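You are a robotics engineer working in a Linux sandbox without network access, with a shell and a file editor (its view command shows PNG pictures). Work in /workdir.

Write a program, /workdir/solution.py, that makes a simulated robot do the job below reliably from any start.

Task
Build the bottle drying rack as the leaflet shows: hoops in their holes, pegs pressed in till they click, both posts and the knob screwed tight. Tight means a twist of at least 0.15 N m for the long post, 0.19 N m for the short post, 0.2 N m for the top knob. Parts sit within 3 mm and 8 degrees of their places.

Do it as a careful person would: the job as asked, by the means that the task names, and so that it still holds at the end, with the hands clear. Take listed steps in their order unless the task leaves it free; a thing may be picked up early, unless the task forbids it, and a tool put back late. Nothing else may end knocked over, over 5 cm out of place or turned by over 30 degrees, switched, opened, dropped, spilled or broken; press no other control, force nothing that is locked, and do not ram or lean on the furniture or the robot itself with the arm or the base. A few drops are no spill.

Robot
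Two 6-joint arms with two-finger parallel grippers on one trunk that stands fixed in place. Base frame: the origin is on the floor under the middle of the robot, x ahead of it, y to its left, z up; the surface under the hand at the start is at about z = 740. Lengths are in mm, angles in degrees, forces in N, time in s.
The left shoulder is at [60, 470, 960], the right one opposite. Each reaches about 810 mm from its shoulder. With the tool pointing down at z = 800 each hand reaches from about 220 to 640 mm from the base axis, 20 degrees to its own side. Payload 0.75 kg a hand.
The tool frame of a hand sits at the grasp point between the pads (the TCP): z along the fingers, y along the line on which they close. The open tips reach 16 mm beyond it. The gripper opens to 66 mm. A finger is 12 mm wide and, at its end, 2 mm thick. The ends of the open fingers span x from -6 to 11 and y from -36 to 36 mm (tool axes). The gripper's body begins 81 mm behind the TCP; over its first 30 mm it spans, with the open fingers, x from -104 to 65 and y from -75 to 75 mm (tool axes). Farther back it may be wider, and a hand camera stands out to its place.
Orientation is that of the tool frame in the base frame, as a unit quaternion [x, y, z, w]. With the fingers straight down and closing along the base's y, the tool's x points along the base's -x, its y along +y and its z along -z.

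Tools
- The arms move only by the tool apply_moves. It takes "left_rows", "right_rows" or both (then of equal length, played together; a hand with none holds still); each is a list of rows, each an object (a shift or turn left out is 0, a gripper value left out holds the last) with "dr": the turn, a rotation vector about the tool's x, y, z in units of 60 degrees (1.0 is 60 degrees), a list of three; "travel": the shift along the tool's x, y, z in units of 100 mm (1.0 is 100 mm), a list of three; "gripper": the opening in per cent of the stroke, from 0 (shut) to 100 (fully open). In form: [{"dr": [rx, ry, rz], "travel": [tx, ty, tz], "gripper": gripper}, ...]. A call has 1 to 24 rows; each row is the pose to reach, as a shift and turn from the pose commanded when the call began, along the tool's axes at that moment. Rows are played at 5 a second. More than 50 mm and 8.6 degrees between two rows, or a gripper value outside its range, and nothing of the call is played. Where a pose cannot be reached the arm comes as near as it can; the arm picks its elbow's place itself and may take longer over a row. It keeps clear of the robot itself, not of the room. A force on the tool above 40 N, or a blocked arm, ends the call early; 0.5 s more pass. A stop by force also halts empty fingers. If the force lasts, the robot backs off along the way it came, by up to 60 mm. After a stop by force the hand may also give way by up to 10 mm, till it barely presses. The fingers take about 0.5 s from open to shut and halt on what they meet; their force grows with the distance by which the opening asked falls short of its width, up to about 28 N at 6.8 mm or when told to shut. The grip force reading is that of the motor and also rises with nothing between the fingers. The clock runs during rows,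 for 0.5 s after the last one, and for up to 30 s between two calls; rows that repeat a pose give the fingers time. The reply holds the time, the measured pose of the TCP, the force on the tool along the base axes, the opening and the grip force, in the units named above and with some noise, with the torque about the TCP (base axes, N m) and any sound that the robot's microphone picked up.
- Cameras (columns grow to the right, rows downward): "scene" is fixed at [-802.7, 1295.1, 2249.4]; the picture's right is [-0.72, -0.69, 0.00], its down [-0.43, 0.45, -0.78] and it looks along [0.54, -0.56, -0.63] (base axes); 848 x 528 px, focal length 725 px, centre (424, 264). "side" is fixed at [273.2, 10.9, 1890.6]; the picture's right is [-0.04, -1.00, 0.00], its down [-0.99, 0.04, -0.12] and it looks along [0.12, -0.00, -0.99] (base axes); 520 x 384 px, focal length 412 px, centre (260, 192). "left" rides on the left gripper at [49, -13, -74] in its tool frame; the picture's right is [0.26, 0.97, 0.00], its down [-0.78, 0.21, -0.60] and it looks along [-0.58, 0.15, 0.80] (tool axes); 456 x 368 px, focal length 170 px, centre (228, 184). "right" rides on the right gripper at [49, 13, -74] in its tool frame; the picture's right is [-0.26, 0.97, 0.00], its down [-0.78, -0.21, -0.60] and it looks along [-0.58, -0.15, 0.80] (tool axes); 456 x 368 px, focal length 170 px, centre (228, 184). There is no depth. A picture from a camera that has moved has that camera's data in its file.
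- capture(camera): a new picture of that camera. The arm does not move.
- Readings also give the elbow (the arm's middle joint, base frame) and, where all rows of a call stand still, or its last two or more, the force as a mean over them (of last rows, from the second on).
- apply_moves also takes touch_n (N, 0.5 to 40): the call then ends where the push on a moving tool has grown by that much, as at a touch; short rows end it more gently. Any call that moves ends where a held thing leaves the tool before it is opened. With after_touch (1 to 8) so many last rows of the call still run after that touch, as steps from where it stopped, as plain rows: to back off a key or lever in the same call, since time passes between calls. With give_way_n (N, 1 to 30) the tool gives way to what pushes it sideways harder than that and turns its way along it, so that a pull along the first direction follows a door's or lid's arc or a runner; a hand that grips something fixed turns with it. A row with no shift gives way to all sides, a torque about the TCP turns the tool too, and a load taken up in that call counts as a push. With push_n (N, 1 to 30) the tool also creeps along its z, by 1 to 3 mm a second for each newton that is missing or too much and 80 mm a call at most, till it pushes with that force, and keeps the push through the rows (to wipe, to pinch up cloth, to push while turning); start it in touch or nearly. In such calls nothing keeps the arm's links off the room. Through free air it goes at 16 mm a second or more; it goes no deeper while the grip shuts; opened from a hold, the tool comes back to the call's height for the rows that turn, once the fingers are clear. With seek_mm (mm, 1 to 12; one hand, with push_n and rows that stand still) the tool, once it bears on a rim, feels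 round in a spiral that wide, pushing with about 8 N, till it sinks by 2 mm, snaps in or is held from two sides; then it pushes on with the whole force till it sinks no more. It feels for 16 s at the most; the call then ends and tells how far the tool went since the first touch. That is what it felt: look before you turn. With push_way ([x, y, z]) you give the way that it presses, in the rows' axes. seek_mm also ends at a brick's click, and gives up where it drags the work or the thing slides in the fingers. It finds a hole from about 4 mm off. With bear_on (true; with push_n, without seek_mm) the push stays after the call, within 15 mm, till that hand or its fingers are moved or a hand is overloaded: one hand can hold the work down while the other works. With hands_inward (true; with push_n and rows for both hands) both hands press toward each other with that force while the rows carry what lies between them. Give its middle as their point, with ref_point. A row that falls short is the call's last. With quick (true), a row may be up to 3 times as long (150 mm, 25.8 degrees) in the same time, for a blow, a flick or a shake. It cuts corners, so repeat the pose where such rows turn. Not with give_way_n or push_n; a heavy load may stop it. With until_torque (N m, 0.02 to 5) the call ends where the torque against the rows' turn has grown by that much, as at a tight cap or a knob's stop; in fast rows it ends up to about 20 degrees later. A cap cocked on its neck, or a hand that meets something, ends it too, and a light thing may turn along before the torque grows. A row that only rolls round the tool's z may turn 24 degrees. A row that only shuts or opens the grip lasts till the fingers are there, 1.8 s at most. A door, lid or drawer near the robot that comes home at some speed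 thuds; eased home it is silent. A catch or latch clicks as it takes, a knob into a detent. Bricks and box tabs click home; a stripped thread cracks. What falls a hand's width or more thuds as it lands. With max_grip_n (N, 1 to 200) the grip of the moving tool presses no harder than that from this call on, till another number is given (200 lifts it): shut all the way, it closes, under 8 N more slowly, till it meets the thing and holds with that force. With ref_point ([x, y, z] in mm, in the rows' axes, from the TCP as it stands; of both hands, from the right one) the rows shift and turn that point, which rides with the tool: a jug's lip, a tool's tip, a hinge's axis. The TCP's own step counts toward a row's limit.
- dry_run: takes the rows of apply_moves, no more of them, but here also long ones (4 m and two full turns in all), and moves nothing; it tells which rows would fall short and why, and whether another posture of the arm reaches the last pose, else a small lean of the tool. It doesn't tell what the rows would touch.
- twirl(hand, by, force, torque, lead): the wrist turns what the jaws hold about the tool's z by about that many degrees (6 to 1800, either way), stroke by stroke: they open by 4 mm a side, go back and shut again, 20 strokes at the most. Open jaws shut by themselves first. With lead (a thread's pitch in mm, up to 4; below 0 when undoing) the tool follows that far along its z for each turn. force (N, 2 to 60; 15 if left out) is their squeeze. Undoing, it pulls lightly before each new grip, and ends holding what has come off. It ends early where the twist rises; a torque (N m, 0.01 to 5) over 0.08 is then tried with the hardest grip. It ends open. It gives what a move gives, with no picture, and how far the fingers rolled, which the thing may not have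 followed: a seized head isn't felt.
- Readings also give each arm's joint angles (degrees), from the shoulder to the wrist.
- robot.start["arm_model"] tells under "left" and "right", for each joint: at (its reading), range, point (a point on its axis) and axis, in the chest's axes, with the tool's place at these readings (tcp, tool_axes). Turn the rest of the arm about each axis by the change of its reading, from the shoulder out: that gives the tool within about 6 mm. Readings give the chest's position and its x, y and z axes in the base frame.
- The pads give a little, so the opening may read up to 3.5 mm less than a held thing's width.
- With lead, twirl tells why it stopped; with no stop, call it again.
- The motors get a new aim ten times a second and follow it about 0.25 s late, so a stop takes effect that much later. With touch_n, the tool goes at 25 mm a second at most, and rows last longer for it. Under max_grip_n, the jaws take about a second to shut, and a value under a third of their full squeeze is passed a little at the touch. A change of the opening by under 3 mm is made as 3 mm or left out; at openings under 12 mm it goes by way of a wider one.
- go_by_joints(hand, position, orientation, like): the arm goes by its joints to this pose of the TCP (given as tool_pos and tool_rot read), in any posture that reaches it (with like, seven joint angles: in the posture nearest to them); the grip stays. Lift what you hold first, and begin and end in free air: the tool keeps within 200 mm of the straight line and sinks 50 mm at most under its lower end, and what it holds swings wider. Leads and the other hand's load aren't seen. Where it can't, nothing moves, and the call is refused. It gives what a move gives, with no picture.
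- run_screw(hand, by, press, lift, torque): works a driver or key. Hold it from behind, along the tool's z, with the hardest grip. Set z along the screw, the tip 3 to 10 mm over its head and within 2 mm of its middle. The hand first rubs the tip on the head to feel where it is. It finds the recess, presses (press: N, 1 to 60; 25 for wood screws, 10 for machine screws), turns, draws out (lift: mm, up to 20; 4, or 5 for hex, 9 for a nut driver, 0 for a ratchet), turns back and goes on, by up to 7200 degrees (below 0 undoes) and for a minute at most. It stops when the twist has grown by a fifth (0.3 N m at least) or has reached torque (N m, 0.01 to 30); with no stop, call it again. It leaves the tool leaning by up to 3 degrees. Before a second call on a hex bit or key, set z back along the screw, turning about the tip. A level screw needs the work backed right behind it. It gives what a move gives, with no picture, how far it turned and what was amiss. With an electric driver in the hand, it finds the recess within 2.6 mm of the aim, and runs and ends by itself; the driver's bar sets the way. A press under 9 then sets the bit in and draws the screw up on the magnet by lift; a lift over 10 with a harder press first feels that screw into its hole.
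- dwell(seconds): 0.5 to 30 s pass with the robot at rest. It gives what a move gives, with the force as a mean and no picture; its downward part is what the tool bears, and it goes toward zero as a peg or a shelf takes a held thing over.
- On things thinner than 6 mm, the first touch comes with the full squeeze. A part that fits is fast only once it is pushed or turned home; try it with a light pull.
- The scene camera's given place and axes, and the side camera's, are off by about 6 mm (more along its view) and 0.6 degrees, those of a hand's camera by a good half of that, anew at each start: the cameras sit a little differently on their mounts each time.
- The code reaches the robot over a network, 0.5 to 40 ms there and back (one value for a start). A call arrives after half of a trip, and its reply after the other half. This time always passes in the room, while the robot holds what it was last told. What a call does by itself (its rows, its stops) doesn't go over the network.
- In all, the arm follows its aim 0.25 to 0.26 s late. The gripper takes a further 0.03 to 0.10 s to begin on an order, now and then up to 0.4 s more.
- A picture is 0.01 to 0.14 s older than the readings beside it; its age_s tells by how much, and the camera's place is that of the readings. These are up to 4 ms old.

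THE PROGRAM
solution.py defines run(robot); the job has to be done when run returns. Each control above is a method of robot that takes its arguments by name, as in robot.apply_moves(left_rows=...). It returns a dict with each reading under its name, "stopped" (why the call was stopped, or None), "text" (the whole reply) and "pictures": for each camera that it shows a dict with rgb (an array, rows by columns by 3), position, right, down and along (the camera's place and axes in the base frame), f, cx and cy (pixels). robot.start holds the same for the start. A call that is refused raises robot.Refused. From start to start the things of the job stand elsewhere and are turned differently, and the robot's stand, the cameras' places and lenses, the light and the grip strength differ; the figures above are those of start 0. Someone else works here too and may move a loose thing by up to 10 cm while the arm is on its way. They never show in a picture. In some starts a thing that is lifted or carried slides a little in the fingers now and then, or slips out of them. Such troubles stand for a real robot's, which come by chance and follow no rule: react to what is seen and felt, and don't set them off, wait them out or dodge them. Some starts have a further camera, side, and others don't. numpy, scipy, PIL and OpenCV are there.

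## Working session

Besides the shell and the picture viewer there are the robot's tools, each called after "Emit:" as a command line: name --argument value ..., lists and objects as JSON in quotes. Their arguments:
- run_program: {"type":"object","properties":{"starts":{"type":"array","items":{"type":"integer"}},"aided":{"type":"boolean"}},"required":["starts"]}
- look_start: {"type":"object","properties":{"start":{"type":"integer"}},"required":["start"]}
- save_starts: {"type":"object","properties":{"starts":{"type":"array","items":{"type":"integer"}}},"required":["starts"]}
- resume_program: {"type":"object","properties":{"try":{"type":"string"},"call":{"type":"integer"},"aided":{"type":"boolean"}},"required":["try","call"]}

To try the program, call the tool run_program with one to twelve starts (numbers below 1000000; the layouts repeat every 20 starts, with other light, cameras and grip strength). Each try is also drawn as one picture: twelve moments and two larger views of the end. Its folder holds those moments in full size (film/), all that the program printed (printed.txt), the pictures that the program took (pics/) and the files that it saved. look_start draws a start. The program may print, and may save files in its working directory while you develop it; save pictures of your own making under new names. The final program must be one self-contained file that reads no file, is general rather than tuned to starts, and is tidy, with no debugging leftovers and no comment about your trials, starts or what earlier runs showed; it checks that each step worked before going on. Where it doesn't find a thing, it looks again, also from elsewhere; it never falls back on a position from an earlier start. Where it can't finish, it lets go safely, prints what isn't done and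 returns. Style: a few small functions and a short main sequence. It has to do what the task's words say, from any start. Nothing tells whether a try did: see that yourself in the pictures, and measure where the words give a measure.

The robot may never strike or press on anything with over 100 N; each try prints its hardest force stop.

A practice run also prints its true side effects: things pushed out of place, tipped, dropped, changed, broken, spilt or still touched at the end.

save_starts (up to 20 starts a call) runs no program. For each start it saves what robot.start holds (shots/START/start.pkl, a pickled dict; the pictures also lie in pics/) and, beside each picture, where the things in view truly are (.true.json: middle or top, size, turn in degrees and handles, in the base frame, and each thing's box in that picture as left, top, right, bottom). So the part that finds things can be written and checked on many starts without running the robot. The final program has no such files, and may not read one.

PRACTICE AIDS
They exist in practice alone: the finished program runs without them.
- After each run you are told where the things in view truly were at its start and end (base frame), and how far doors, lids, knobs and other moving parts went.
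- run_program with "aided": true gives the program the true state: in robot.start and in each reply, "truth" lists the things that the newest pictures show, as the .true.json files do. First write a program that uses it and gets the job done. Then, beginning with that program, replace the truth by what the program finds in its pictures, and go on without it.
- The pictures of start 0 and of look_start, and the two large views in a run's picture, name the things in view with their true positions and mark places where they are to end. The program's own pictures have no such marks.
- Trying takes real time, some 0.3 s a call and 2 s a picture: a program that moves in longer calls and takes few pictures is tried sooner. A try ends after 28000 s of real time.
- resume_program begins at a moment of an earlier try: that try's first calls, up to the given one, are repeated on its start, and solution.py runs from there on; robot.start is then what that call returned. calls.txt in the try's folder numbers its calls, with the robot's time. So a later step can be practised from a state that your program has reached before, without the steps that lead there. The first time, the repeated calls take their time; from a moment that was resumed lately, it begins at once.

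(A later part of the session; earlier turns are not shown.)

```bash
cd /workdir && cat src/10_geometry* src/20_shapes* src/30_vision*
```

```text
"""Builds the bottle drying rack: hoops, pegs, then the tower of posts, crowns and knob.

Each arm first calibrates itself on the rack base. Things are found by their colours and
measured by fitting the outlines of simple models to the hand cameras' pictures.
Lengths are in mm, angles in degrees, poses are 4 x 4 matrices.
"""
import collections
import copy
import functools
import itertools

import cv2
import numpy as np
from numpy.linalg import inv, norm
from scipy.optimize import least_squares
from scipy.spatial import ConvexHull, cKDTree
from scipy.spatial.transform import Rotation

TABLE = 740.0
UP = np.array([0.0, 0.0, 1.0])


class Trouble(Exception):
    """A step did not work out."""


class Moved(Trouble):
    """A thing is not where it was last seen."""

    def __init__(self, thing):
        super().__init__(f"the {thing} is not where it was seen")


# ------------------------------------------------------------------ geometry

def shift(x=0.0, y=0.0, z=0.0):
    pose = np.eye(4)
    pose[:3, 3] = x, y, z
    return pose


def turn(x=0.0, y=0.0, z=0.0):
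    pose = np.eye(4)
    pose[:3, :3] = cv2.Rodrigues(np.radians([x, y, z]))[0]
    return pose


def to_pose(six):
    return shift(*six[:3]) @ turn(*six[3:])


def to_six(pose):
    return np.r_[pose[:3, 3], Rotation.from_matrix(pose[:3, :3]).as_rotvec(degrees=True)]


def carry(pose, points):
    return np.asarray(points, float) @ pose[:3, :3].T + pose[:3, 3]


def bearing(vector):
    return np.degrees(np.arctan2(vector[1], vector[0]))


def lean(pose):
    """The angle between a pose's z axis and the vertical."""
    return np.degrees(np.arccos(np.clip(pose[2, 2], -1, 1)))


def wrap(angle, period=360):
    return (angle + period / 2) % period - period / 2


def between(start, goal, share):
    """The pose a share of the way along the straight line from start to goal."""
    return start @ to_pose(share * to_six(inv(start) @ goal))


def line(start, goal, pace, angle=6.5):
    """Poses along the straight line to the goal, at most that many mm and degrees apart."""
    change = to_six(inv(start) @ goal)
    count = int(max(norm(change[:3]) / pace, norm(change[3:]) / angle)) + 1
    return [between(start, goal, (i + 1) / count) for i in range(count)]


def downward(heading, tilt=0.0, roll=0.0):
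    """Fingers down, tipped by tilt toward the heading, then rolled about themselves."""
    return turn(z=heading) @ turn(y=180 - tilt) @ turn(z=roll)


def ramp(value, zero, one):
    return np.clip((value - zero) / (one - zero), 0, 1)


# ------------------------------------------------------------------ shapes
# A shape is a list of convex pieces, each (corner points, colour).

FLAT = ("white", "slate", "paper")
PLAIN = ("grey", "steel")
FLOOR, RIM, SOCKET_TOP = 18.0, 22.4, 30.0
BASE_HALF = (180.0, 90.0)
HOOP_SLOTS = [(x, -47.0) for x in (60.0, 100.0, 140.0)]
PEG_SLOTS = {colour: [(x, y) for x in (-15.0, -80.0, -145.0)]
             for colour, y in (("orange", -45.0), ("green", 50.0))}
STUD = (105.0, 40.0)
PIN = 12.0
PEG_LENGTH = {"orange": 87.0, "green": 142.0}
POST_BODY = {"long post": 95.0, "short post": 55.0}
STUD_LENGTH = 24.0
HUB = 14.0
CROWN_ARM = {"yellow": (38.4, 52.6), "blue": (25.1, 38.5)}
MAT_HALF, INSERT_HALF = (126.5, 118.5), (108.5, 126.5)
STROKE = 66.0


def rod(start, end, radius, end_radius=None, sides=24):
    start, end = np.array(start, float), np.array(end, float)
    axis = (end - start) / norm(end - start)
    first = np.cross(axis, [1, 0, 0] if abs(axis[0]) < 0.9 else [0, 1, 0])
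    first /= norm(first)
    angles = np.linspace(0, 2 * np.pi, sides, endpoint=False)
    ring = np.outer(np.cos(angles), first) + np.outer(np.sin(angles), np.cross(axis, first))
    return np.r_[start + radius * ring, end + (end_radius or radius) * ring]


def lathe(profile, at=(0.0, 0.0)):
    """The corner points of an upright round piece with these (height, radius) pairs."""
    return np.concatenate([rod((*at, z), (*at, z + 1), radius)[:24] for z, radius in profile])


def block(x, y, z):
    return np.array(list(itertools.product(x, y, z)), float)


def tube(points, radius, colour):
    return [(rod(a, b, radius, sides=12), colour) for a, b in zip(points, points[1:])]


def base_shape():
    tray = np.r_[block((-180, 180), (-90, 90), (6, FLOOR)), block((-179, 179), (-89, 89), [RIM])]
    sockets = [((x, y + side), "teal") for x, y in HOOP_SLOTS for side in (-25, 25)]
    sockets += [(at, colour) for colour, slots in PEG_SLOTS.items() for at in slots]
    return [(tray, "white")] + [(lathe([(FLOOR, 8.8), (SOCKET_TOP, 8.8)], at), colour)
                                for at, colour in sockets]


def tray_shape(half_x, half_y):
    corners = itertools.product((12 - half_x, half_x - 12), (12 - half_y, half_y - 12))
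    return [(np.concatenate([lathe([(2, 12), (9, 12)], at) for at in corners]), "slate")]


def insert_shape():
    sleeves = itertools.product((-70, 0, 70), (-95, -45, 25, 95))
    return tray_shape(*INSERT_HALF) + [(lathe([(6, 7), (18, 7)], at), "slate") for at in sleeves]


def hoop_shape():
    grip = np.r_[block((-5.5, 5.5), (-11, 11), (62, 73)), block((-4.5, 4.5), (-12, 12), (61, 74))]
    pieces = [(grip, "glossy teal")]
    for side in (-1, 1):
        bend = [(0, side * (13.5 + 11.5 * np.cos(a)), 57.5 + 11.5 * np.sin(a))
                for a in np.radians([0, 30, 60, 90])]
        leg = [(0, side * 25, 0), (0, side * 25, PIN + 1), *bend, (0, side * 10, 69)]
        pieces += tube(leg, 3.3, "glossy teal")
    return pieces


def peg_shape(colour):
    dome = [(PEG_LENGTH[colour] - 6 + 6 * np.sin(a), 5.9 * np.cos(a)) for a in (0, .5, 1, 1.4)]
    return [(lathe([(PIN + 3, 6.15)] + dome), colour), (lathe([(PIN, 8.95), (PIN + 3, 8.95)]), colour),
            (lathe([(0, 2.6), (1.5, 3.9), (PIN, 3.9)]), colour)]


def post_shape(name):
    top = POST_BODY[name]
    return [(lathe([(0, 13), (top, 13)]), "grey"),
            (lathe([(top, 4.2), (top + STUD_LENGTH, 4.2)]), "steel")]


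def crown_shape(colour):
    knee, tip = CROWN_ARM[colour]
    pieces = [(lathe([(0, 15.8), (HUB, 15.8)]), colour)]
    for angle in (45, 135, 225, 315):
        arm = carry(turn(z=angle), [(12, 0, 6), (knee, 0, 7), (tip, 0, 30)])
        pieces += tube(arm, 3.2, colour)
    return pieces


def knob_shape():
    return [(lathe([(0, 16), (26, 16), (32, 11)]), "glossy teal")]


def leaflet_shape():
    return [(np.r_[block((0, 3), (-210, 210), [3]), block((150, 153), (-210, 210), [310])], "paper")]


def skin(pieces, spacing):
    """Points all over the surfaces of convex pieces."""
    found = []
    for points in pieces:
        count = int(norm(np.ptp(points, axis=0)) / spacing) + 1
        first, second = np.triu_indices(count + 1)
        weights = np.c_[first, second - first, count - second] / count
        found.append((weights @ points[ConvexHull(points, qhull_options="QJ").simplices]).reshape(-1, 3))
    found = np.concatenate(found)
    return found[np.unique(np.round(found / spacing) @ (1e6, 1e3, 1), return_index=True)[1]]


def finger_pieces(opening):
    """The wedges of the two fingers, then their roots, in the tool frame."""
    wedge = np.r_[block((8.1, -1.8), (0.1, 1.9), [15.9]), block([18.6], (6.6, 24.5), [-36]),
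                  block([-20.1], (5.1, 16), [-36])]
    knuckle = np.r_[wedge[4:], block((27, -29), (7, 30), (-44, -60))]
    root = block((20, -29), (8, 30), (-58, -76))
    return [(piece + [0, opening / 2, 0]) * [1, side, 1]
            for piece in (wedge, knuckle, root) for side in (-1, 1)]


FINGER_SKIN = np.r_[skin(finger_pieces(0)[1:2], 3), skin(finger_pieces(0)[3::2], 8)]
BODY_SKIN = skin([block((-104, 65), (-75, 75), (-81, -111)), block((25, 78), (-38, 38), (-58, -81)),
                  block((-45, 45), (-45, 45), (-111, -240))], 10)


def hand_skin(opening):
    finger = FINGER_SKIN + (0, min(opening, STROKE) / 2, 0)
    return np.r_[finger, finger * (1, -1, 1), BODY_SKIN]


class Thing:
    """Something on the table. Its pose is None until it is found."""

    def __init__(self, name, shape, pose=None):
        self.name, self.shape, self.pose = name, shape, pose
        self.seat = None     # its pose on the base, once it is in place
        self.carrier = self  # the base, once it is fast on it

    def skin(self):
        return np.concatenate([skin([points], 6 if colour in FLAT else 3) for points, colour in self.shape])

    @property
    def place(self):
        return self.pose[:3, 3]

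    def __repr__(self):
        return self.name


# ------------------------------------------------------------------ vision

HUES = {"teal": (150, 198, .2, .45), "green": (70, 140, .2, .5), "orange": (8, 46, .3, .6),
        "yellow": (38, 62, .35, .65), "blue": (205, 240, .2, .35), "wood": (14, 52, .15, .3),
        "olive": (55, 160, .12, .25)}
CAMERA_PLAY = (.5, .5, .5, .15, .15, .15)
STEADY = (.2, .2, .2, .05, .05, .05)
ON_TABLE = (15, 15, .3, .1, .1, 8)
STANDING = (8, 8, 1.5, .3, .3, 8)
LYING = (8, 8, 4, 4, 4, 8)


class Picture:
    """A hand camera's picture, with the camera's pose and a mask of the hand's own fingers."""

    def __init__(self, data, arm):
        self.data, self.arm, self.joints, self.opening = data, arm, arm.joints, arm.opening
        self.rgb = np.asarray(data["rgb"], np.float32)
        self.hsv = cv2.cvtColor(self.rgb / 255, cv2.COLOR_RGB2HSV)
        self.f, self.centre = data["f"], np.array([data["cx"], data["cy"]]) - 0.5
        self.place()

    def place(self):
        """Takes the camera's pose and the fingers' mask from the arm's calibration."""
        self.pose, self.tints = self.arm.camera(self.joints), {}
        blind = np.zeros(self.rgb.shape[:2], np.uint8)
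        for piece in finger_pieces(self.opening):
            seen = carry(inv(self.arm.mount), piece)
            cv2.fillConvexPoly(blind, cv2.convexHull(self.pixels(seen[seen[:, 2] > 5]).astype(np.int32)), 1)
        blind[-40:] = 1
        self.blind = cv2.dilate(blind, np.ones((3, 3))) > 0
        self.room = np.zeros_like(self.blind)

    def mask_room(self, area):
        """Marks the pixels that look past the table top (x, x, y, y)."""
        rows, columns = np.indices(self.blind.shape)
        rays = np.dstack([columns - self.centre[0], rows - self.centre[1], np.full(rows.shape, self.f)])
        rays = rays @ self.pose[:3, :3].T
        spots = self.pose[:2, 3] + rays[..., :2] * (self.pose[2, 3] - TABLE) / np.maximum(-rays[..., 2:], 1)
        self.room = ((spots < np.add(area[::2], 6)) | (spots > np.add(area[1::2], (200, -6)))).any(2)

    def pixels(self, points):
        """The pixels of points given in the camera's axes."""
        return points[..., :2] / np.maximum(points[..., 2:], 1) * self.f + self.centre

    def project(self, points):
        return self.pixels(carry(inv(self.pose), points))

    def tint(self, colour):
        """How well each pixel goes with a colour, from 0 to about 1."""
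        if colour not in self.tints:
            self.tints[colour] = self.match(colour).astype(np.float32)
        return self.tints[colour]

    def match(self, colour):
        hue, strength, light = np.moveaxis(self.hsv, 2, 0)
        if colour in HUES:
            low, high, pale, rich = HUES[colour]
            tint = (ramp(hue, low - 6, low + 6) * ramp(hue, high + 6, high - 6)
                    * ramp(strength, pale, rich) * ramp(light, .06, .14))
            if colour == "orange":  # wood has the same hue, but is paler
                return tint * (1 + 0.7 * ramp(strength, .6, .8))
            return tint * (ramp(self.blueness() - self.arm.cast, .2, .5) if colour == "blue" else 1)
        if colour == "glossy teal":  # its wall mirrors the table
            return np.maximum(self.tint("teal"), self.tint("olive") * ramp(strength, .6, .45))
        if colour == "white":
            return ramp(strength, .4, .2) * ramp(light, .25, .4)
        if colour == "paper":
            return ramp(strength, .36, .22)
        if colour == "black":
            return ramp(light, .45, .2)
        if colour == "slate":
            return ramp(self.blueness(), -.25, -.1) * ramp(strength, .6, .4)
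        blueness = self.blueness() - self.arm.cast
        return ramp(blueness, -.36, -.22) * ramp(blueness, -.02, -.07) * ramp(strength, .45, .3)

    def blueness(self):
        smooth = cv2.GaussianBlur(self.rgb, (0, 0), 0.7) + 2
        return np.log(smooth[..., 2] / smooth[..., 0])


def sample(image, places):
    places = places.astype(np.float32)
    return cv2.remap(image, places[..., 0], places[..., 1], cv2.INTER_LINEAR,
                     borderMode=cv2.BORDER_REPLICATE)


def paint(picture, scene):
    """Draws the scene's pieces from far to near. Returns the drawing and the pieces' hulls."""
    view = inv(picture.pose)
    pieces = [(carry(view @ thing.pose, points), colour, thing)
              for thing in scene for points, colour in thing.shape]
    pieces.sort(key=lambda piece: (piece[1] not in FLAT, -norm(piece[0].mean(0))))
    drawing, hulls = np.full(picture.blind.shape, -1, np.int32), []
    for points, colour, thing in pieces:
        points = points[points[:, 2] > 8]
        if len(points) > 2:
            pixels = picture.pixels(points)
            order = cv2.convexHull(pixels.astype(np.float32), returnPoints=False)[:, 0]
            cv2.fillConvexPoly(drawing, np.round(pixels[order] * 16).astype(np.int32),
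                               len(hulls), shift=4)
            hulls.append((points[order], pixels[order], colour, thing))
    drawing[picture.blind] = len(hulls)
    return drawing, hulls


def trace(points, pixels, size):
    """Evenly spaced points on a hull's outline that lie in the picture, with their normals."""
    sides = np.roll(pixels, -1, 0) - pixels
    lengths = norm(sides, axis=1) + 1e-9
    ends = np.cumsum(lengths)
    along = np.arange(1, ends[-1], 2.5 if ends[-1] < 500 else 5)
    side = np.searchsorted(ends, along)
    share = (1 - (ends[side] - along) / lengths[side])[:, None]
    places = pixels[side] + share * sides[side]
    start, end = points[side], np.roll(points, -1, 0)[side]
    share = share * start[:, 2:] / (share * start[:, 2:] + (1 - share) * end[:, 2:])
    normals = sides[side, ::-1] * [1, -1] / lengths[side, None]
    inside = ((places > 4) & (places < np.array(size[::-1]) - 5)).all(1)
    return (start + share * (end - start))[inside], places[inside], normals[inside]


def outline(picture, scene, wanted):
    """Where the wanted things' edges should show: {(thing, colour): (points, pixels, normals)}."""
    drawing, hulls = paint(picture, scene)
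    colours = np.array([hull[2] for hull in hulls] + ["hand", "room"])
    found = {}
    for index, (points, pixels, colour, thing) in enumerate(hulls):
        if thing.carrier in wanted:
            points, places, normals = trace(points, pixels, drawing.shape)
            inner, outer, beyond = (drawing[tuple(np.round(places + d * normals).astype(int).T[::-1])]
                                    for d in (-1, 1.5, 3))
            shows = ((inner == index) & (outer < index) & (beyond < len(hulls))
                     & (colours[outer] != colour) & (colours[beyond] != colour))
            if shows.any():
                found.setdefault((thing.carrier, colour), []).append(
                    np.c_[carry(picture.pose, points), places, normals][shows])
    return {key: np.split(np.concatenate(rows), [3, 5], axis=1) for key, rows in found.items()}


def find_edges(picture, colour, places, normals, reach):
    """How far along each normal the colour ends, and whether it clearly does."""
    steps = np.arange(-reach - 2, reach + 2.1, 0.5)
    lines = places[:, None] + steps[None, :, None] * normals[:, None]
    profile = sample(picture.rgb, lines)
    contrast = norm(profile[:, 2:-6] - profile[:, 6:-2], axis=2)
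    tint = sample(picture.tint(colour), lines)
    drop = tint[:, 1:-7] - tint[:, 7:-1]
    if colour in PLAIN:
        score = .4 * drop + .6 * ramp(contrast, 0, 35) + contrast / 600
    else:
        score = drop * (.5 + .5 * ramp(contrast, 0, 40)) + contrast / 1000
    rows = np.arange(len(places))
    best = np.argmax(score * (1 - 0.3 * (steps[4:-4] / reach) ** 2), axis=1)
    near = profile[rows[:, None], best[:, None] + np.arange(9)]
    slopes = np.einsum("nkc,nc->nk", near[:, :-1] - near[:, 1:], near[:, 1] - near[:, 7])
    slopes = np.maximum(slopes, 0) ** 2
    fine = slopes @ (np.arange(8) / 2 - 1.75) / (slopes.sum(1) + 1e-9)
    return steps[4:-4][best] + fine, score[rows, best] > 0.3


def edge_slopes(picture, points, normals, frame):
    """How the points move along their normals, in pixels, per mm and degree of the frame."""
    seen = carry(inv(picture.pose), points)
    depth = seen[:, 2:]
    slope = np.c_[normals, -(normals * seen[:, :2]).sum(1, keepdims=True) / depth] * picture.f / depth
    slope = slope @ picture.pose[:3, :3].T @ frame[:3, :3]
    return np.c_[slope, np.radians(np.cross(carry(inv(frame), points), slope))]


def fit(pictures, scene, loose, fixed=(), reaches=(8, 5, 3, 2, 2), play=CAMERA_PLAY):
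    """Moves the loose things and the cameras till the outlines lie on the pictures' edges.

    loose maps a thing to (frame, doubt): how far it may shift and turn in that frame.
    Returns for each loose or fixed thing the share of its outline that matches, and its length.
    """
    movers = {**loose, **{picture: (picture.pose, play) for picture in pictures}}
    column = {mover: slice(6 * i, 6 * i + 6) for i, mover in enumerate(movers)}
    starts = {mover: inv(frame) @ mover.pose for mover, (frame, _) in movers.items()}
    prior = np.concatenate([doubt for _, doubt in movers.values()]) ** -2.0
    moves = np.zeros(len(prior))
    for reach in reaches:
        rows, misses, tally = [np.zeros((0, len(moves)))], [[]], {t: {} for t in (*loose, *fixed)}
        for picture in pictures:
            for (thing, colour), (points, places, normals) in outline(picture, scene, tally).items():
                miss, clear = find_edges(picture, colour, places, normals, reach)
                leeway = np.maximum(1, picture.f / norm(points - picture.pose[:3, 3], axis=1))
                tally[thing].setdefault(colour, []).extend(clear & (abs(miss) < leeway))
                slopes = np.zeros((len(miss), len(moves)))
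                for mover, sign in ((picture, -1), (thing, 1)):
                    if mover in movers:
                        slopes[:, column[mover]] = sign * edge_slopes(picture, points, normals, movers[mover][0])
                rows.append(slopes[clear])
                misses.append(miss[clear])
        moves += robust_step(np.concatenate(rows), np.concatenate(misses), prior, moves, reach)
        for mover, (frame, _) in movers.items():
            mover.pose = frame @ to_pose(moves[column[mover]]) @ starts[mover]
        for thing in scene:
            if thing.carrier is not thing:
                thing.pose = thing.carrier.pose @ thing.seat
    return {thing: match_share(list(hits.values())) for thing, hits in tally.items()}


def match_share(groups):
    """The share of an outline that matches, small parts of it counting for more, and its length."""
    lengths = np.array([len(group) for group in groups])
    shares = np.array([np.mean(group) for group in groups])
    return float(shares @ lengths ** 0.5 / max(sum(lengths ** 0.5), 1)), int(lengths.sum())


def robust_step(slopes, misses, prior, moves, reach):
    step = np.zeros(len(moves))
    for scale in np.array([.6, .4, .25, .2]) * reach:
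        weights = 1 / (1 + ((misses - slopes @ step) / scale) ** 2) ** 2 / max(.7, reach / 4) ** 2
        step = np.linalg.solve(slopes.T @ (slopes * weights[:, None]) + np.diag(prior),
                               slopes.T @ (weights * misses) - prior * moves)
    return step


def about(thing, doubt=None):
    """A thing's doubt, taken about its origin along the room's axes. A part's goes by its stance."""
    return {thing: (shift(*thing.place), doubt or (LYING if lean(thing.pose) > 8 else STANDING))}
```

```bash
cd /workdir && cat src/35_search* src/40_arm* src/45_calibration*
```

```text
# ------------------------------------------------------------------ searching by colour

GRID = 3.0
ALIKE = {"grey": ["white"], "paper": ["white"], "orange": ["yellow"], "glossy teal": ["teal", "green"]}


def probes(shape):
    """Points that should show the shape's colours, with their weights."""
    found = []
    for points, colour in shape:
        middle = (points.min(0) + points.max(0)) / 2
        if colour in FLAT:
            for spot in block(*[np.linspace(-1, 1, 4)] * 2, [0]):
                edge, rim = middle * (1, 1, 0) + spot * (points - middle).max(0), np.trunc(spot)
                found.append((edge - 10 * rim + (0, 0, middle[2]), colour, 0.5))
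                found += [(edge + 10 * rim, "wood", 0.3)] * int(rim.any())
        elif colour != "steel":
            axis = np.linalg.svd(points - middle, full_matrices=False)[2][0]
            count = int(((points - middle) @ axis).max() / 12)
            found += [(middle + axis * 10 * i, colour, 1.0) for i in range(-count, count + 1)]
    return found


def layer(views, colour, height, xs, ys, slack):
    """Seen from above: how well each place at that height has the colour, in all views."""
    places = np.stack(np.broadcast_arrays(xs[None], ys[:, None], height), axis=2)
    total, count = 0.02, 0.1
    for picture, free in views:
        seen = carry(inv(picture.pose), places)
        pixels = picture.pixels(seen)
        inside = (abs(pixels - picture.centre) < picture.centre).all(2) & (seen[..., 2] > 40)
        weight = inside * sample(free, pixels) * ramp(norm(seen, axis=2), 900, 300)
        total, count = total + weight * sample(picture.tint(colour), pixels), count + weight
    wide = 2 * int(slack / GRID) + 1
    view = (total / count).astype(np.float32)
    if colour in ("grey", "orange"):
        view = cv2.morphologyEx(view, cv2.MORPH_TOPHAT, np.ones((17, 17)))
    return cv2.GaussianBlur(cv2.dilate(np.minimum(view, 1), np.ones((wide, wide))), (0, 0), 0.7 + slack / GRID / 2)


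def search(pictures, shape, stance, yaws, area, known=(), slack=0.0, count=3):
    """The poses in the area (x, x, y, y) at which the shape's colours fit best, best first.

    Where known things of a like colour cover the pictures, these do not count.
    """
    alike = {"paper", *(colour for _, colour in shape), *ALIKE.get(shape[0][1], ())}
    known = [Thing(t.name, [piece for piece in t.shape if piece[1] in alike], t.pose) for t in known]
    views = [(picture, np.float32((paint(picture, known)[0] < 0) & ~picture.room)) for picture in pictures]
    marks = [(carry(stance, point), colour, weight) for point, colour, weight in probes(shape)]
    border = int(max(norm(mark[0][:2]) for mark in marks) / GRID) + 2
    xs, ys = (np.arange(low - border * GRID, high + border * GRID, GRID) for low, high in (area[:2], area[2:]))
    rows, columns = len(ys) - 2 * border, len(xs) - 2 * border
    layers, scores = {}, np.zeros((len(yaws), rows, columns), np.float32)
    for point, colour, weight in marks:
        key = colour, 4 * round(point[2] / 4)
        if key not in layers:
            layers[key] = layer(views, *key, xs, ys, slack)
        for score, yaw in zip(scores, yaws):
            x, y = np.round(carry(turn(z=yaw), point)[:2] / GRID).astype(int) + border
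            score += weight * layers[key][y:y + rows, x:x + columns]
    best, found = scores.max(0) / sum(mark[2] for mark in marks), []
    for _ in range(count):
        y, x = np.unravel_index(best.argmax(), best.shape)
        pose = shift(xs[x + border], ys[y + border]) @ turn(z=yaws[scores[:, y, x].argmax()]) @ stance
        found.append((float(best[y, x]), pose))
        cv2.circle(best, (int(x), int(y)), 8, -1, -1)
    return found


# ------------------------------------------------------------------ arms

UPPER_ARM, FOREARM, HAND = 305.9, 300.0, 199.7
JOINT_RANGE = np.array([(-170, 170), (-88, 81), (24, 160), (-150, 150), (12, 122), (-170, 170)])
JOINT_FRICTION = np.array([0.36, 0.72, 0.47, 0.1, 0.12, 0.38])
JOINT_STIFFNESS = np.array([1.0, 4.3, 4.6, 1.0, 1.6, 0.3])  # N m for each degree
MOUNTS = {"left": (48.5, -13, -73.5, -31.15, -24.0, 72.42),
          "right": (48.5, 13, -73.5, -25.68, -33.35, 100.82)}
STAND = (195.0, 842.0)  # the front and the top of the robot's own stand
JAW_ROOM = 16.0


class Arm:
    """One arm. Poses given to it and read from it are true ones, once it is calibrated."""

    def __init__(self, robot, name):
        self.robot, self.name = robot, name
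        self.side = 1 if name == "left" else -1
        self.shoulder = np.add(robot.start["chest position"], robot.start["arm_model"][name]["point"][1])
        self.offsets = np.zeros(6)
        self.mount = to_pose(MOUNTS[name])
        self.cast = 0.0         # the camera's colour cast
        self.held = self.grasp = self.width = None
        self.snaps = 0          # the clicks that it has heard
        self.mishaps = []       # the postures in which the present step went wrong
        self.home = shift(300, 440 * self.side, 1030) @ downward(0)
        self.read(robot.start)
        self.command = self.joints + self.sag(self.joints)

    def forward(self, joints):
        waist, shoulder, elbow, twist, pitch, roll = joints
        return (shift(*self.shoulder) @ turn(z=waist) @ turn(y=shoulder) @ shift(z=UPPER_ARM)
                @ turn(y=elbow) @ shift(z=FOREARM) @ turn(z=twist) @ turn(y=pitch)
                @ shift(z=HAND) @ turn(z=roll))

    def inverse(self, pose):
        wrist = pose[:3, 3] - HAND * pose[:3, 2] - self.shoulder
        bend = (wrist @ wrist - UPPER_ARM ** 2 - FOREARM ** 2) / (2 * UPPER_ARM * FOREARM)
        elbow = np.arccos(np.clip(bend, -1, 1))
        shoulder = (np.arctan2(norm(wrist[:2]), wrist[2])
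                    - np.arctan2(FOREARM * np.sin(elbow), UPPER_ARM + FOREARM * np.cos(elbow)))
        arm = [bearing(wrist), np.degrees(shoulder), np.degrees(elbow)]
        hand = (turn(z=arm[0]) @ turn(y=arm[1] + arm[2]))[:3, :3].T @ pose[:3, :3]
        return np.r_[arm, bearing(hand[:, 2]), lean(hand), bearing(hand[2] * [-1, 1, 0])]

    def posture(self, pose):
        """The joint readings at which the hand is truly in a pose."""
        return self.inverse(pose) - self.offsets

    def true_pose(self, joints):
        return self.forward(joints + self.offsets)

    @property
    def pose(self):
        return self.true_pose(self.joints)

    def camera(self, joints):
        return self.true_pose(joints) @ self.mount

    def reaches(self, pose, margin=0.0):
        joints = self.posture(pose)
        return bool(((joints > JOINT_RANGE[:, 0] + margin) & (joints < JOINT_RANGE[:, 1] - margin)).all()
                    and (carry(self.forward(joints), BODY_SKIN[::8])[:, ::2] > STAND).any(1).all())

    def heading(self, point):
        return bearing(np.subtract(point[:2], self.shoulder[:2]))

    def read(self, reply):
        pose = shift(*reply[self.name + "_tool_pos"])
        pose[:3, :3] = Rotation.from_quat(reply[self.name + "_tool_rot"]).as_matrix()
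        self.joints = self.inverse(pose)
        self.opening = reply[self.name + "_opening"]
        self.force = np.array(reply[self.name + "_contact_force"])
        self.twist = reply[self.name + "_torque"][2]
        self.reply = reply
        self.snaps += "snap" in str(reply.get("heard"))

    def call(self, control, **arguments):
        try:
            self.read(getattr(self.robot, control)(**arguments))
        except self.robot.Refused as reason:
            raise Trouble(f"the {self.name} arm refused {control}: {reason}")
        return self.reply

    def move(self, steps, gripper=None, **limit):
        """Plays steps (shift and turn from the commanded pose). Returns whether the limit ended them."""
        rows = [{"travel": (step[:3] / 100).tolist(), "dr": (step[3:] / 60).tolist()} for step in steps]
        if gripper is not None:
            rows[0]["gripper"] = 100 * min(gripper / STROKE, 1)
        stopped = self.call("apply_moves", **{self.name + "_rows": rows}, **limit)["stopped"]
        self.command = self.inverse(self.forward(self.command) @ to_pose(steps[-1]))
        if stopped:
            self.command = self.joints + self.sag(self.joints)
            if not limit:
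                raise Trouble(f"the {self.name} arm {stopped}")
        return bool(stopped)

    @staticmethod
    def sag(joints):
        """How far the command has to lead each joint to bear the arm's weight."""
        upper, fore, hand = np.sin(np.radians(np.cumsum(joints[[1, 2, 4]])))
        return -np.array([0, 1.1 * upper + 0.5 * fore, 0.55 * fore + 0.2 * hand, 0, 0.4 * hand, 0])

    def lead(self):
        """The part of the command's lead that friction accounts for."""
        return np.clip(self.command - self.joints - self.sag(self.joints), -JOINT_FRICTION, JOINT_FRICTION)

    def play(self, poses, gripper=None, force=0.0):
        """Aims at the poses in turn, leading each joint by its sag, its friction and a push downward."""
        joints, lead = self.joints, self.lead()
        levers = [self.pose[2, 3] - self.true_pose(joints + step)[2, 3] for step in np.eye(6)]
        push = force * np.degrees(levers) / 1000 / JOINT_STIFFNESS
        aims = [self.forward(self.command)]
        for target in map(self.posture, poses):
            moving = abs(target - joints) > 0.06
            lead = np.where(moving, np.sign(target - joints) * JOINT_FRICTION, lead)
            joints = np.where(moving, target, joints)
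            aims += line(aims[-1], self.forward(joints + self.sag(joints) + lead + push), 49, 8.4)
        for first in range(0, len(aims) - 1, 24):
            self.move([to_six(inv(aims[first]) @ aim) for aim in aims[first + 1:first + 25]], gripper)

    def run(self, poses, gripper=None):
        """Goes through poses in free air and eases to a halt."""
        poses = [self.pose, *poses]
        poses[-1:] = [between(poses[-2], poses[-1], share) for share in (.65, .93, 1, 1)]
        self.play(poses[1:], gripper)
        self.command = self.joints + self.sag(self.joints) + self.lead()

    def glide(self, goal, pace=30.0, gripper=None):
        self.run(line(self.pose, goal, pace), gripper)

    def settle(self, goal, within=1.5):
        """Goes to a pose, and again while the TCP, or the foot of what it holds, is off it."""
        point = inv(self.grasp)[:, 3] if self.held else (0, 0, 0, 1)
        for tries in range(5):
            self.glide(goal, pace=6)
            miss, touching = (self.pose - goal)[:3] @ point, norm(self.force) > 12
            if (tries or touching) and norm(miss) > 7:
                raise Trouble(f"the {self.name} hand is held up")
            if touching or norm(miss * (1, 1, 0.4)) < within:
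                break

    def push(self, goal):
        """Aims slowly at a pose. What is in the way is pressed with about 1.3 N for each mm."""
        self.play(line(self.pose, goal, 2.5) + [goal])

    def press(self, over, force):
        """Presses straight down with a force, keeping right over or under a pose."""
        self.play([shift(z=self.pose[2, 3] - over[2, 3] - 1) @ over] * 3, force=force)

    def relax(self):
        """Stops pressing."""
        self.play([self.pose] * 2)

    def roll(self, angle, pace=23.0, **limit):
        steps = np.linspace(0, [0, 0, 0, 0, 0, angle], int(abs(angle) / pace) + 2)[1:]
        return self.move(steps, **limit)

    def grip(self, opening):
        self.move(np.zeros((3, 6)), opening)

    def holds(self, width):
        return abs(self.opening + 1 - width) < 3

    def look(self):
        return Picture(self.robot.capture(camera=self.name)["pictures"][self.name], self)


# ------------------------------------------------------------------ calibration

def view_pose(arm, target, height, roll=0.0, tilt=0.0):
    """A pose that high over the target, from which the camera sees it clear of the fingers."""
    for tilt in np.arange(tilt, 50, 5):
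        distance = height / np.cos(np.radians(tilt))
        pose = shift(*target) @ downward(arm.heading(target), tilt, roll) @ shift(distance / 12, 0, -distance)
        if arm.reaches(pose, margin=10):
            return pose
    raise Trouble(f"the {arm.name} arm cannot look at {np.round(target)}")


def sight_fingers(arm, pictures):
    """Finds the camera's place on the hand from the fingers, which all pictures share."""
    blend = Picture({**pictures[0].data, "rgb": np.mean([picture.rgb for picture in pictures], axis=0)}, arm)
    blend.pose, blend.blind = arm.mount, np.zeros_like(blend.blind)
    pieces = [(piece, "black") for piece in finger_pieces(pictures[0].opening)]
    tips, roots = Thing("tips", pieces[:2], np.eye(4)), Thing("roots", pieces[2:], np.eye(4))
    quality = fit([blend], [tips, roots], {}, [tips], (16, 12, 8, 5, 3, 2, 2), (4, 4, 8, .5, .5, .5))
    if quality[tips][0] < 0.6:
        raise Trouble(f"the {arm.name} camera does not show the fingers")
    arm.mount = blend.pose
    return blend, np.concatenate([piece for piece, _ in tips.shape])


def sight_base(picture, base):
    """Finds the base in one picture and poses the camera to agree. Returns where it seems to be."""
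    for _, pose in search([picture], base.shape, shift(z=TABLE), np.arange(0, 360, 4),
                          (250, 720, -300, 300), slack=6, count=2):
        seen, trial = Thing(base.name, base.shape, pose), copy.copy(picture)
        share, length = fit([trial], [seen], {}, [seen], (12, 10, 8, 5, 3, 2, 2), (20, 20, 20, 4, 4, 4))[seen]
        if share > 0.7 and length > 180:
            base.pose = pose if base.pose is None else base.pose
            picture.pose = base.pose @ inv(pose) @ trial.pose
            return pose[:3, 3]
    return None


def gather_views(arm, base):
    """Pictures of the base from all sorts of postures."""
    views, target = [], None
    guesses = itertools.cycle([(450, 30), (520, 60), (400, -40), (500, -80)])
    postures = [(300, 0, 0), (210, 60, 0), (280, 100, 10), (200, 15, 30), (210, -50, 0), (280, -90, 0)]
    for height, roll, tilt in postures * 2:
        if target is None:
            height, (x, y) = 300, next(guesses) * np.array([1, arm.side])
        else:
            x, y = min(target[0], 520), target[1]
        arm.glide(view_pose(arm, (x, y, TABLE), height, -arm.side * roll, tilt))
        picture = arm.look()
        seen = sight_base(picture, base)
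        if seen is not None:
            views.append(picture)
            target = seen
        if len(views) == len(postures):
            break
    if len(views) < 4:
        raise Trouble(f"the {arm.name} camera does not find the rack base")
    return views


def solve_offsets(views, fingers, scene):
    """Fits the joints' offsets and the cameras' mounts to views that agree with the scene."""
    marks = np.array([carry(thing.pose, points.mean(0)) for thing in scene for points, _ in thing.shape])
    sightings = []
    for view in views:
        seen = carry(inv(view.pose), marks)
        near = (abs(view.pixels(seen) - view.centre) < view.centre).all(1) & (norm(seen, axis=1) < 650)
        sightings.append((view, marks[near], view.pixels(seen[near])))

    def misses(guess):
        move = shift(*guess[:2]) @ turn(z=guess[2])
        found = [guess[:3] / 100]
        for (arm, (blend, tips)), own in zip(fingers.items(), guess[3:].reshape(-1, 12)):
            arm.offsets, arm.mount = own[:6], blend.pose @ to_pose(own[6:])
            found += [own / np.repeat([3, 3, 3, 0.6], 3),
                      blend.pixels(carry(inv(arm.mount), tips)) - blend.project(tips)]
        for view, points, pixels in sightings:
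            found.append(view.pixels(carry(inv(view.arm.camera(view.joints)) @ move, points)) - pixels)
        return np.concatenate([part.ravel() for part in found])

    best = least_squares(misses, np.zeros(3 + 12 * len(fingers)), loss="soft_l1", f_scale=0.7).x
    quality = np.median(abs(misses(best)))
    for thing in scene:
        thing.pose = shift(*best[:2]) @ turn(z=best[2]) @ thing.pose
    return quality
```

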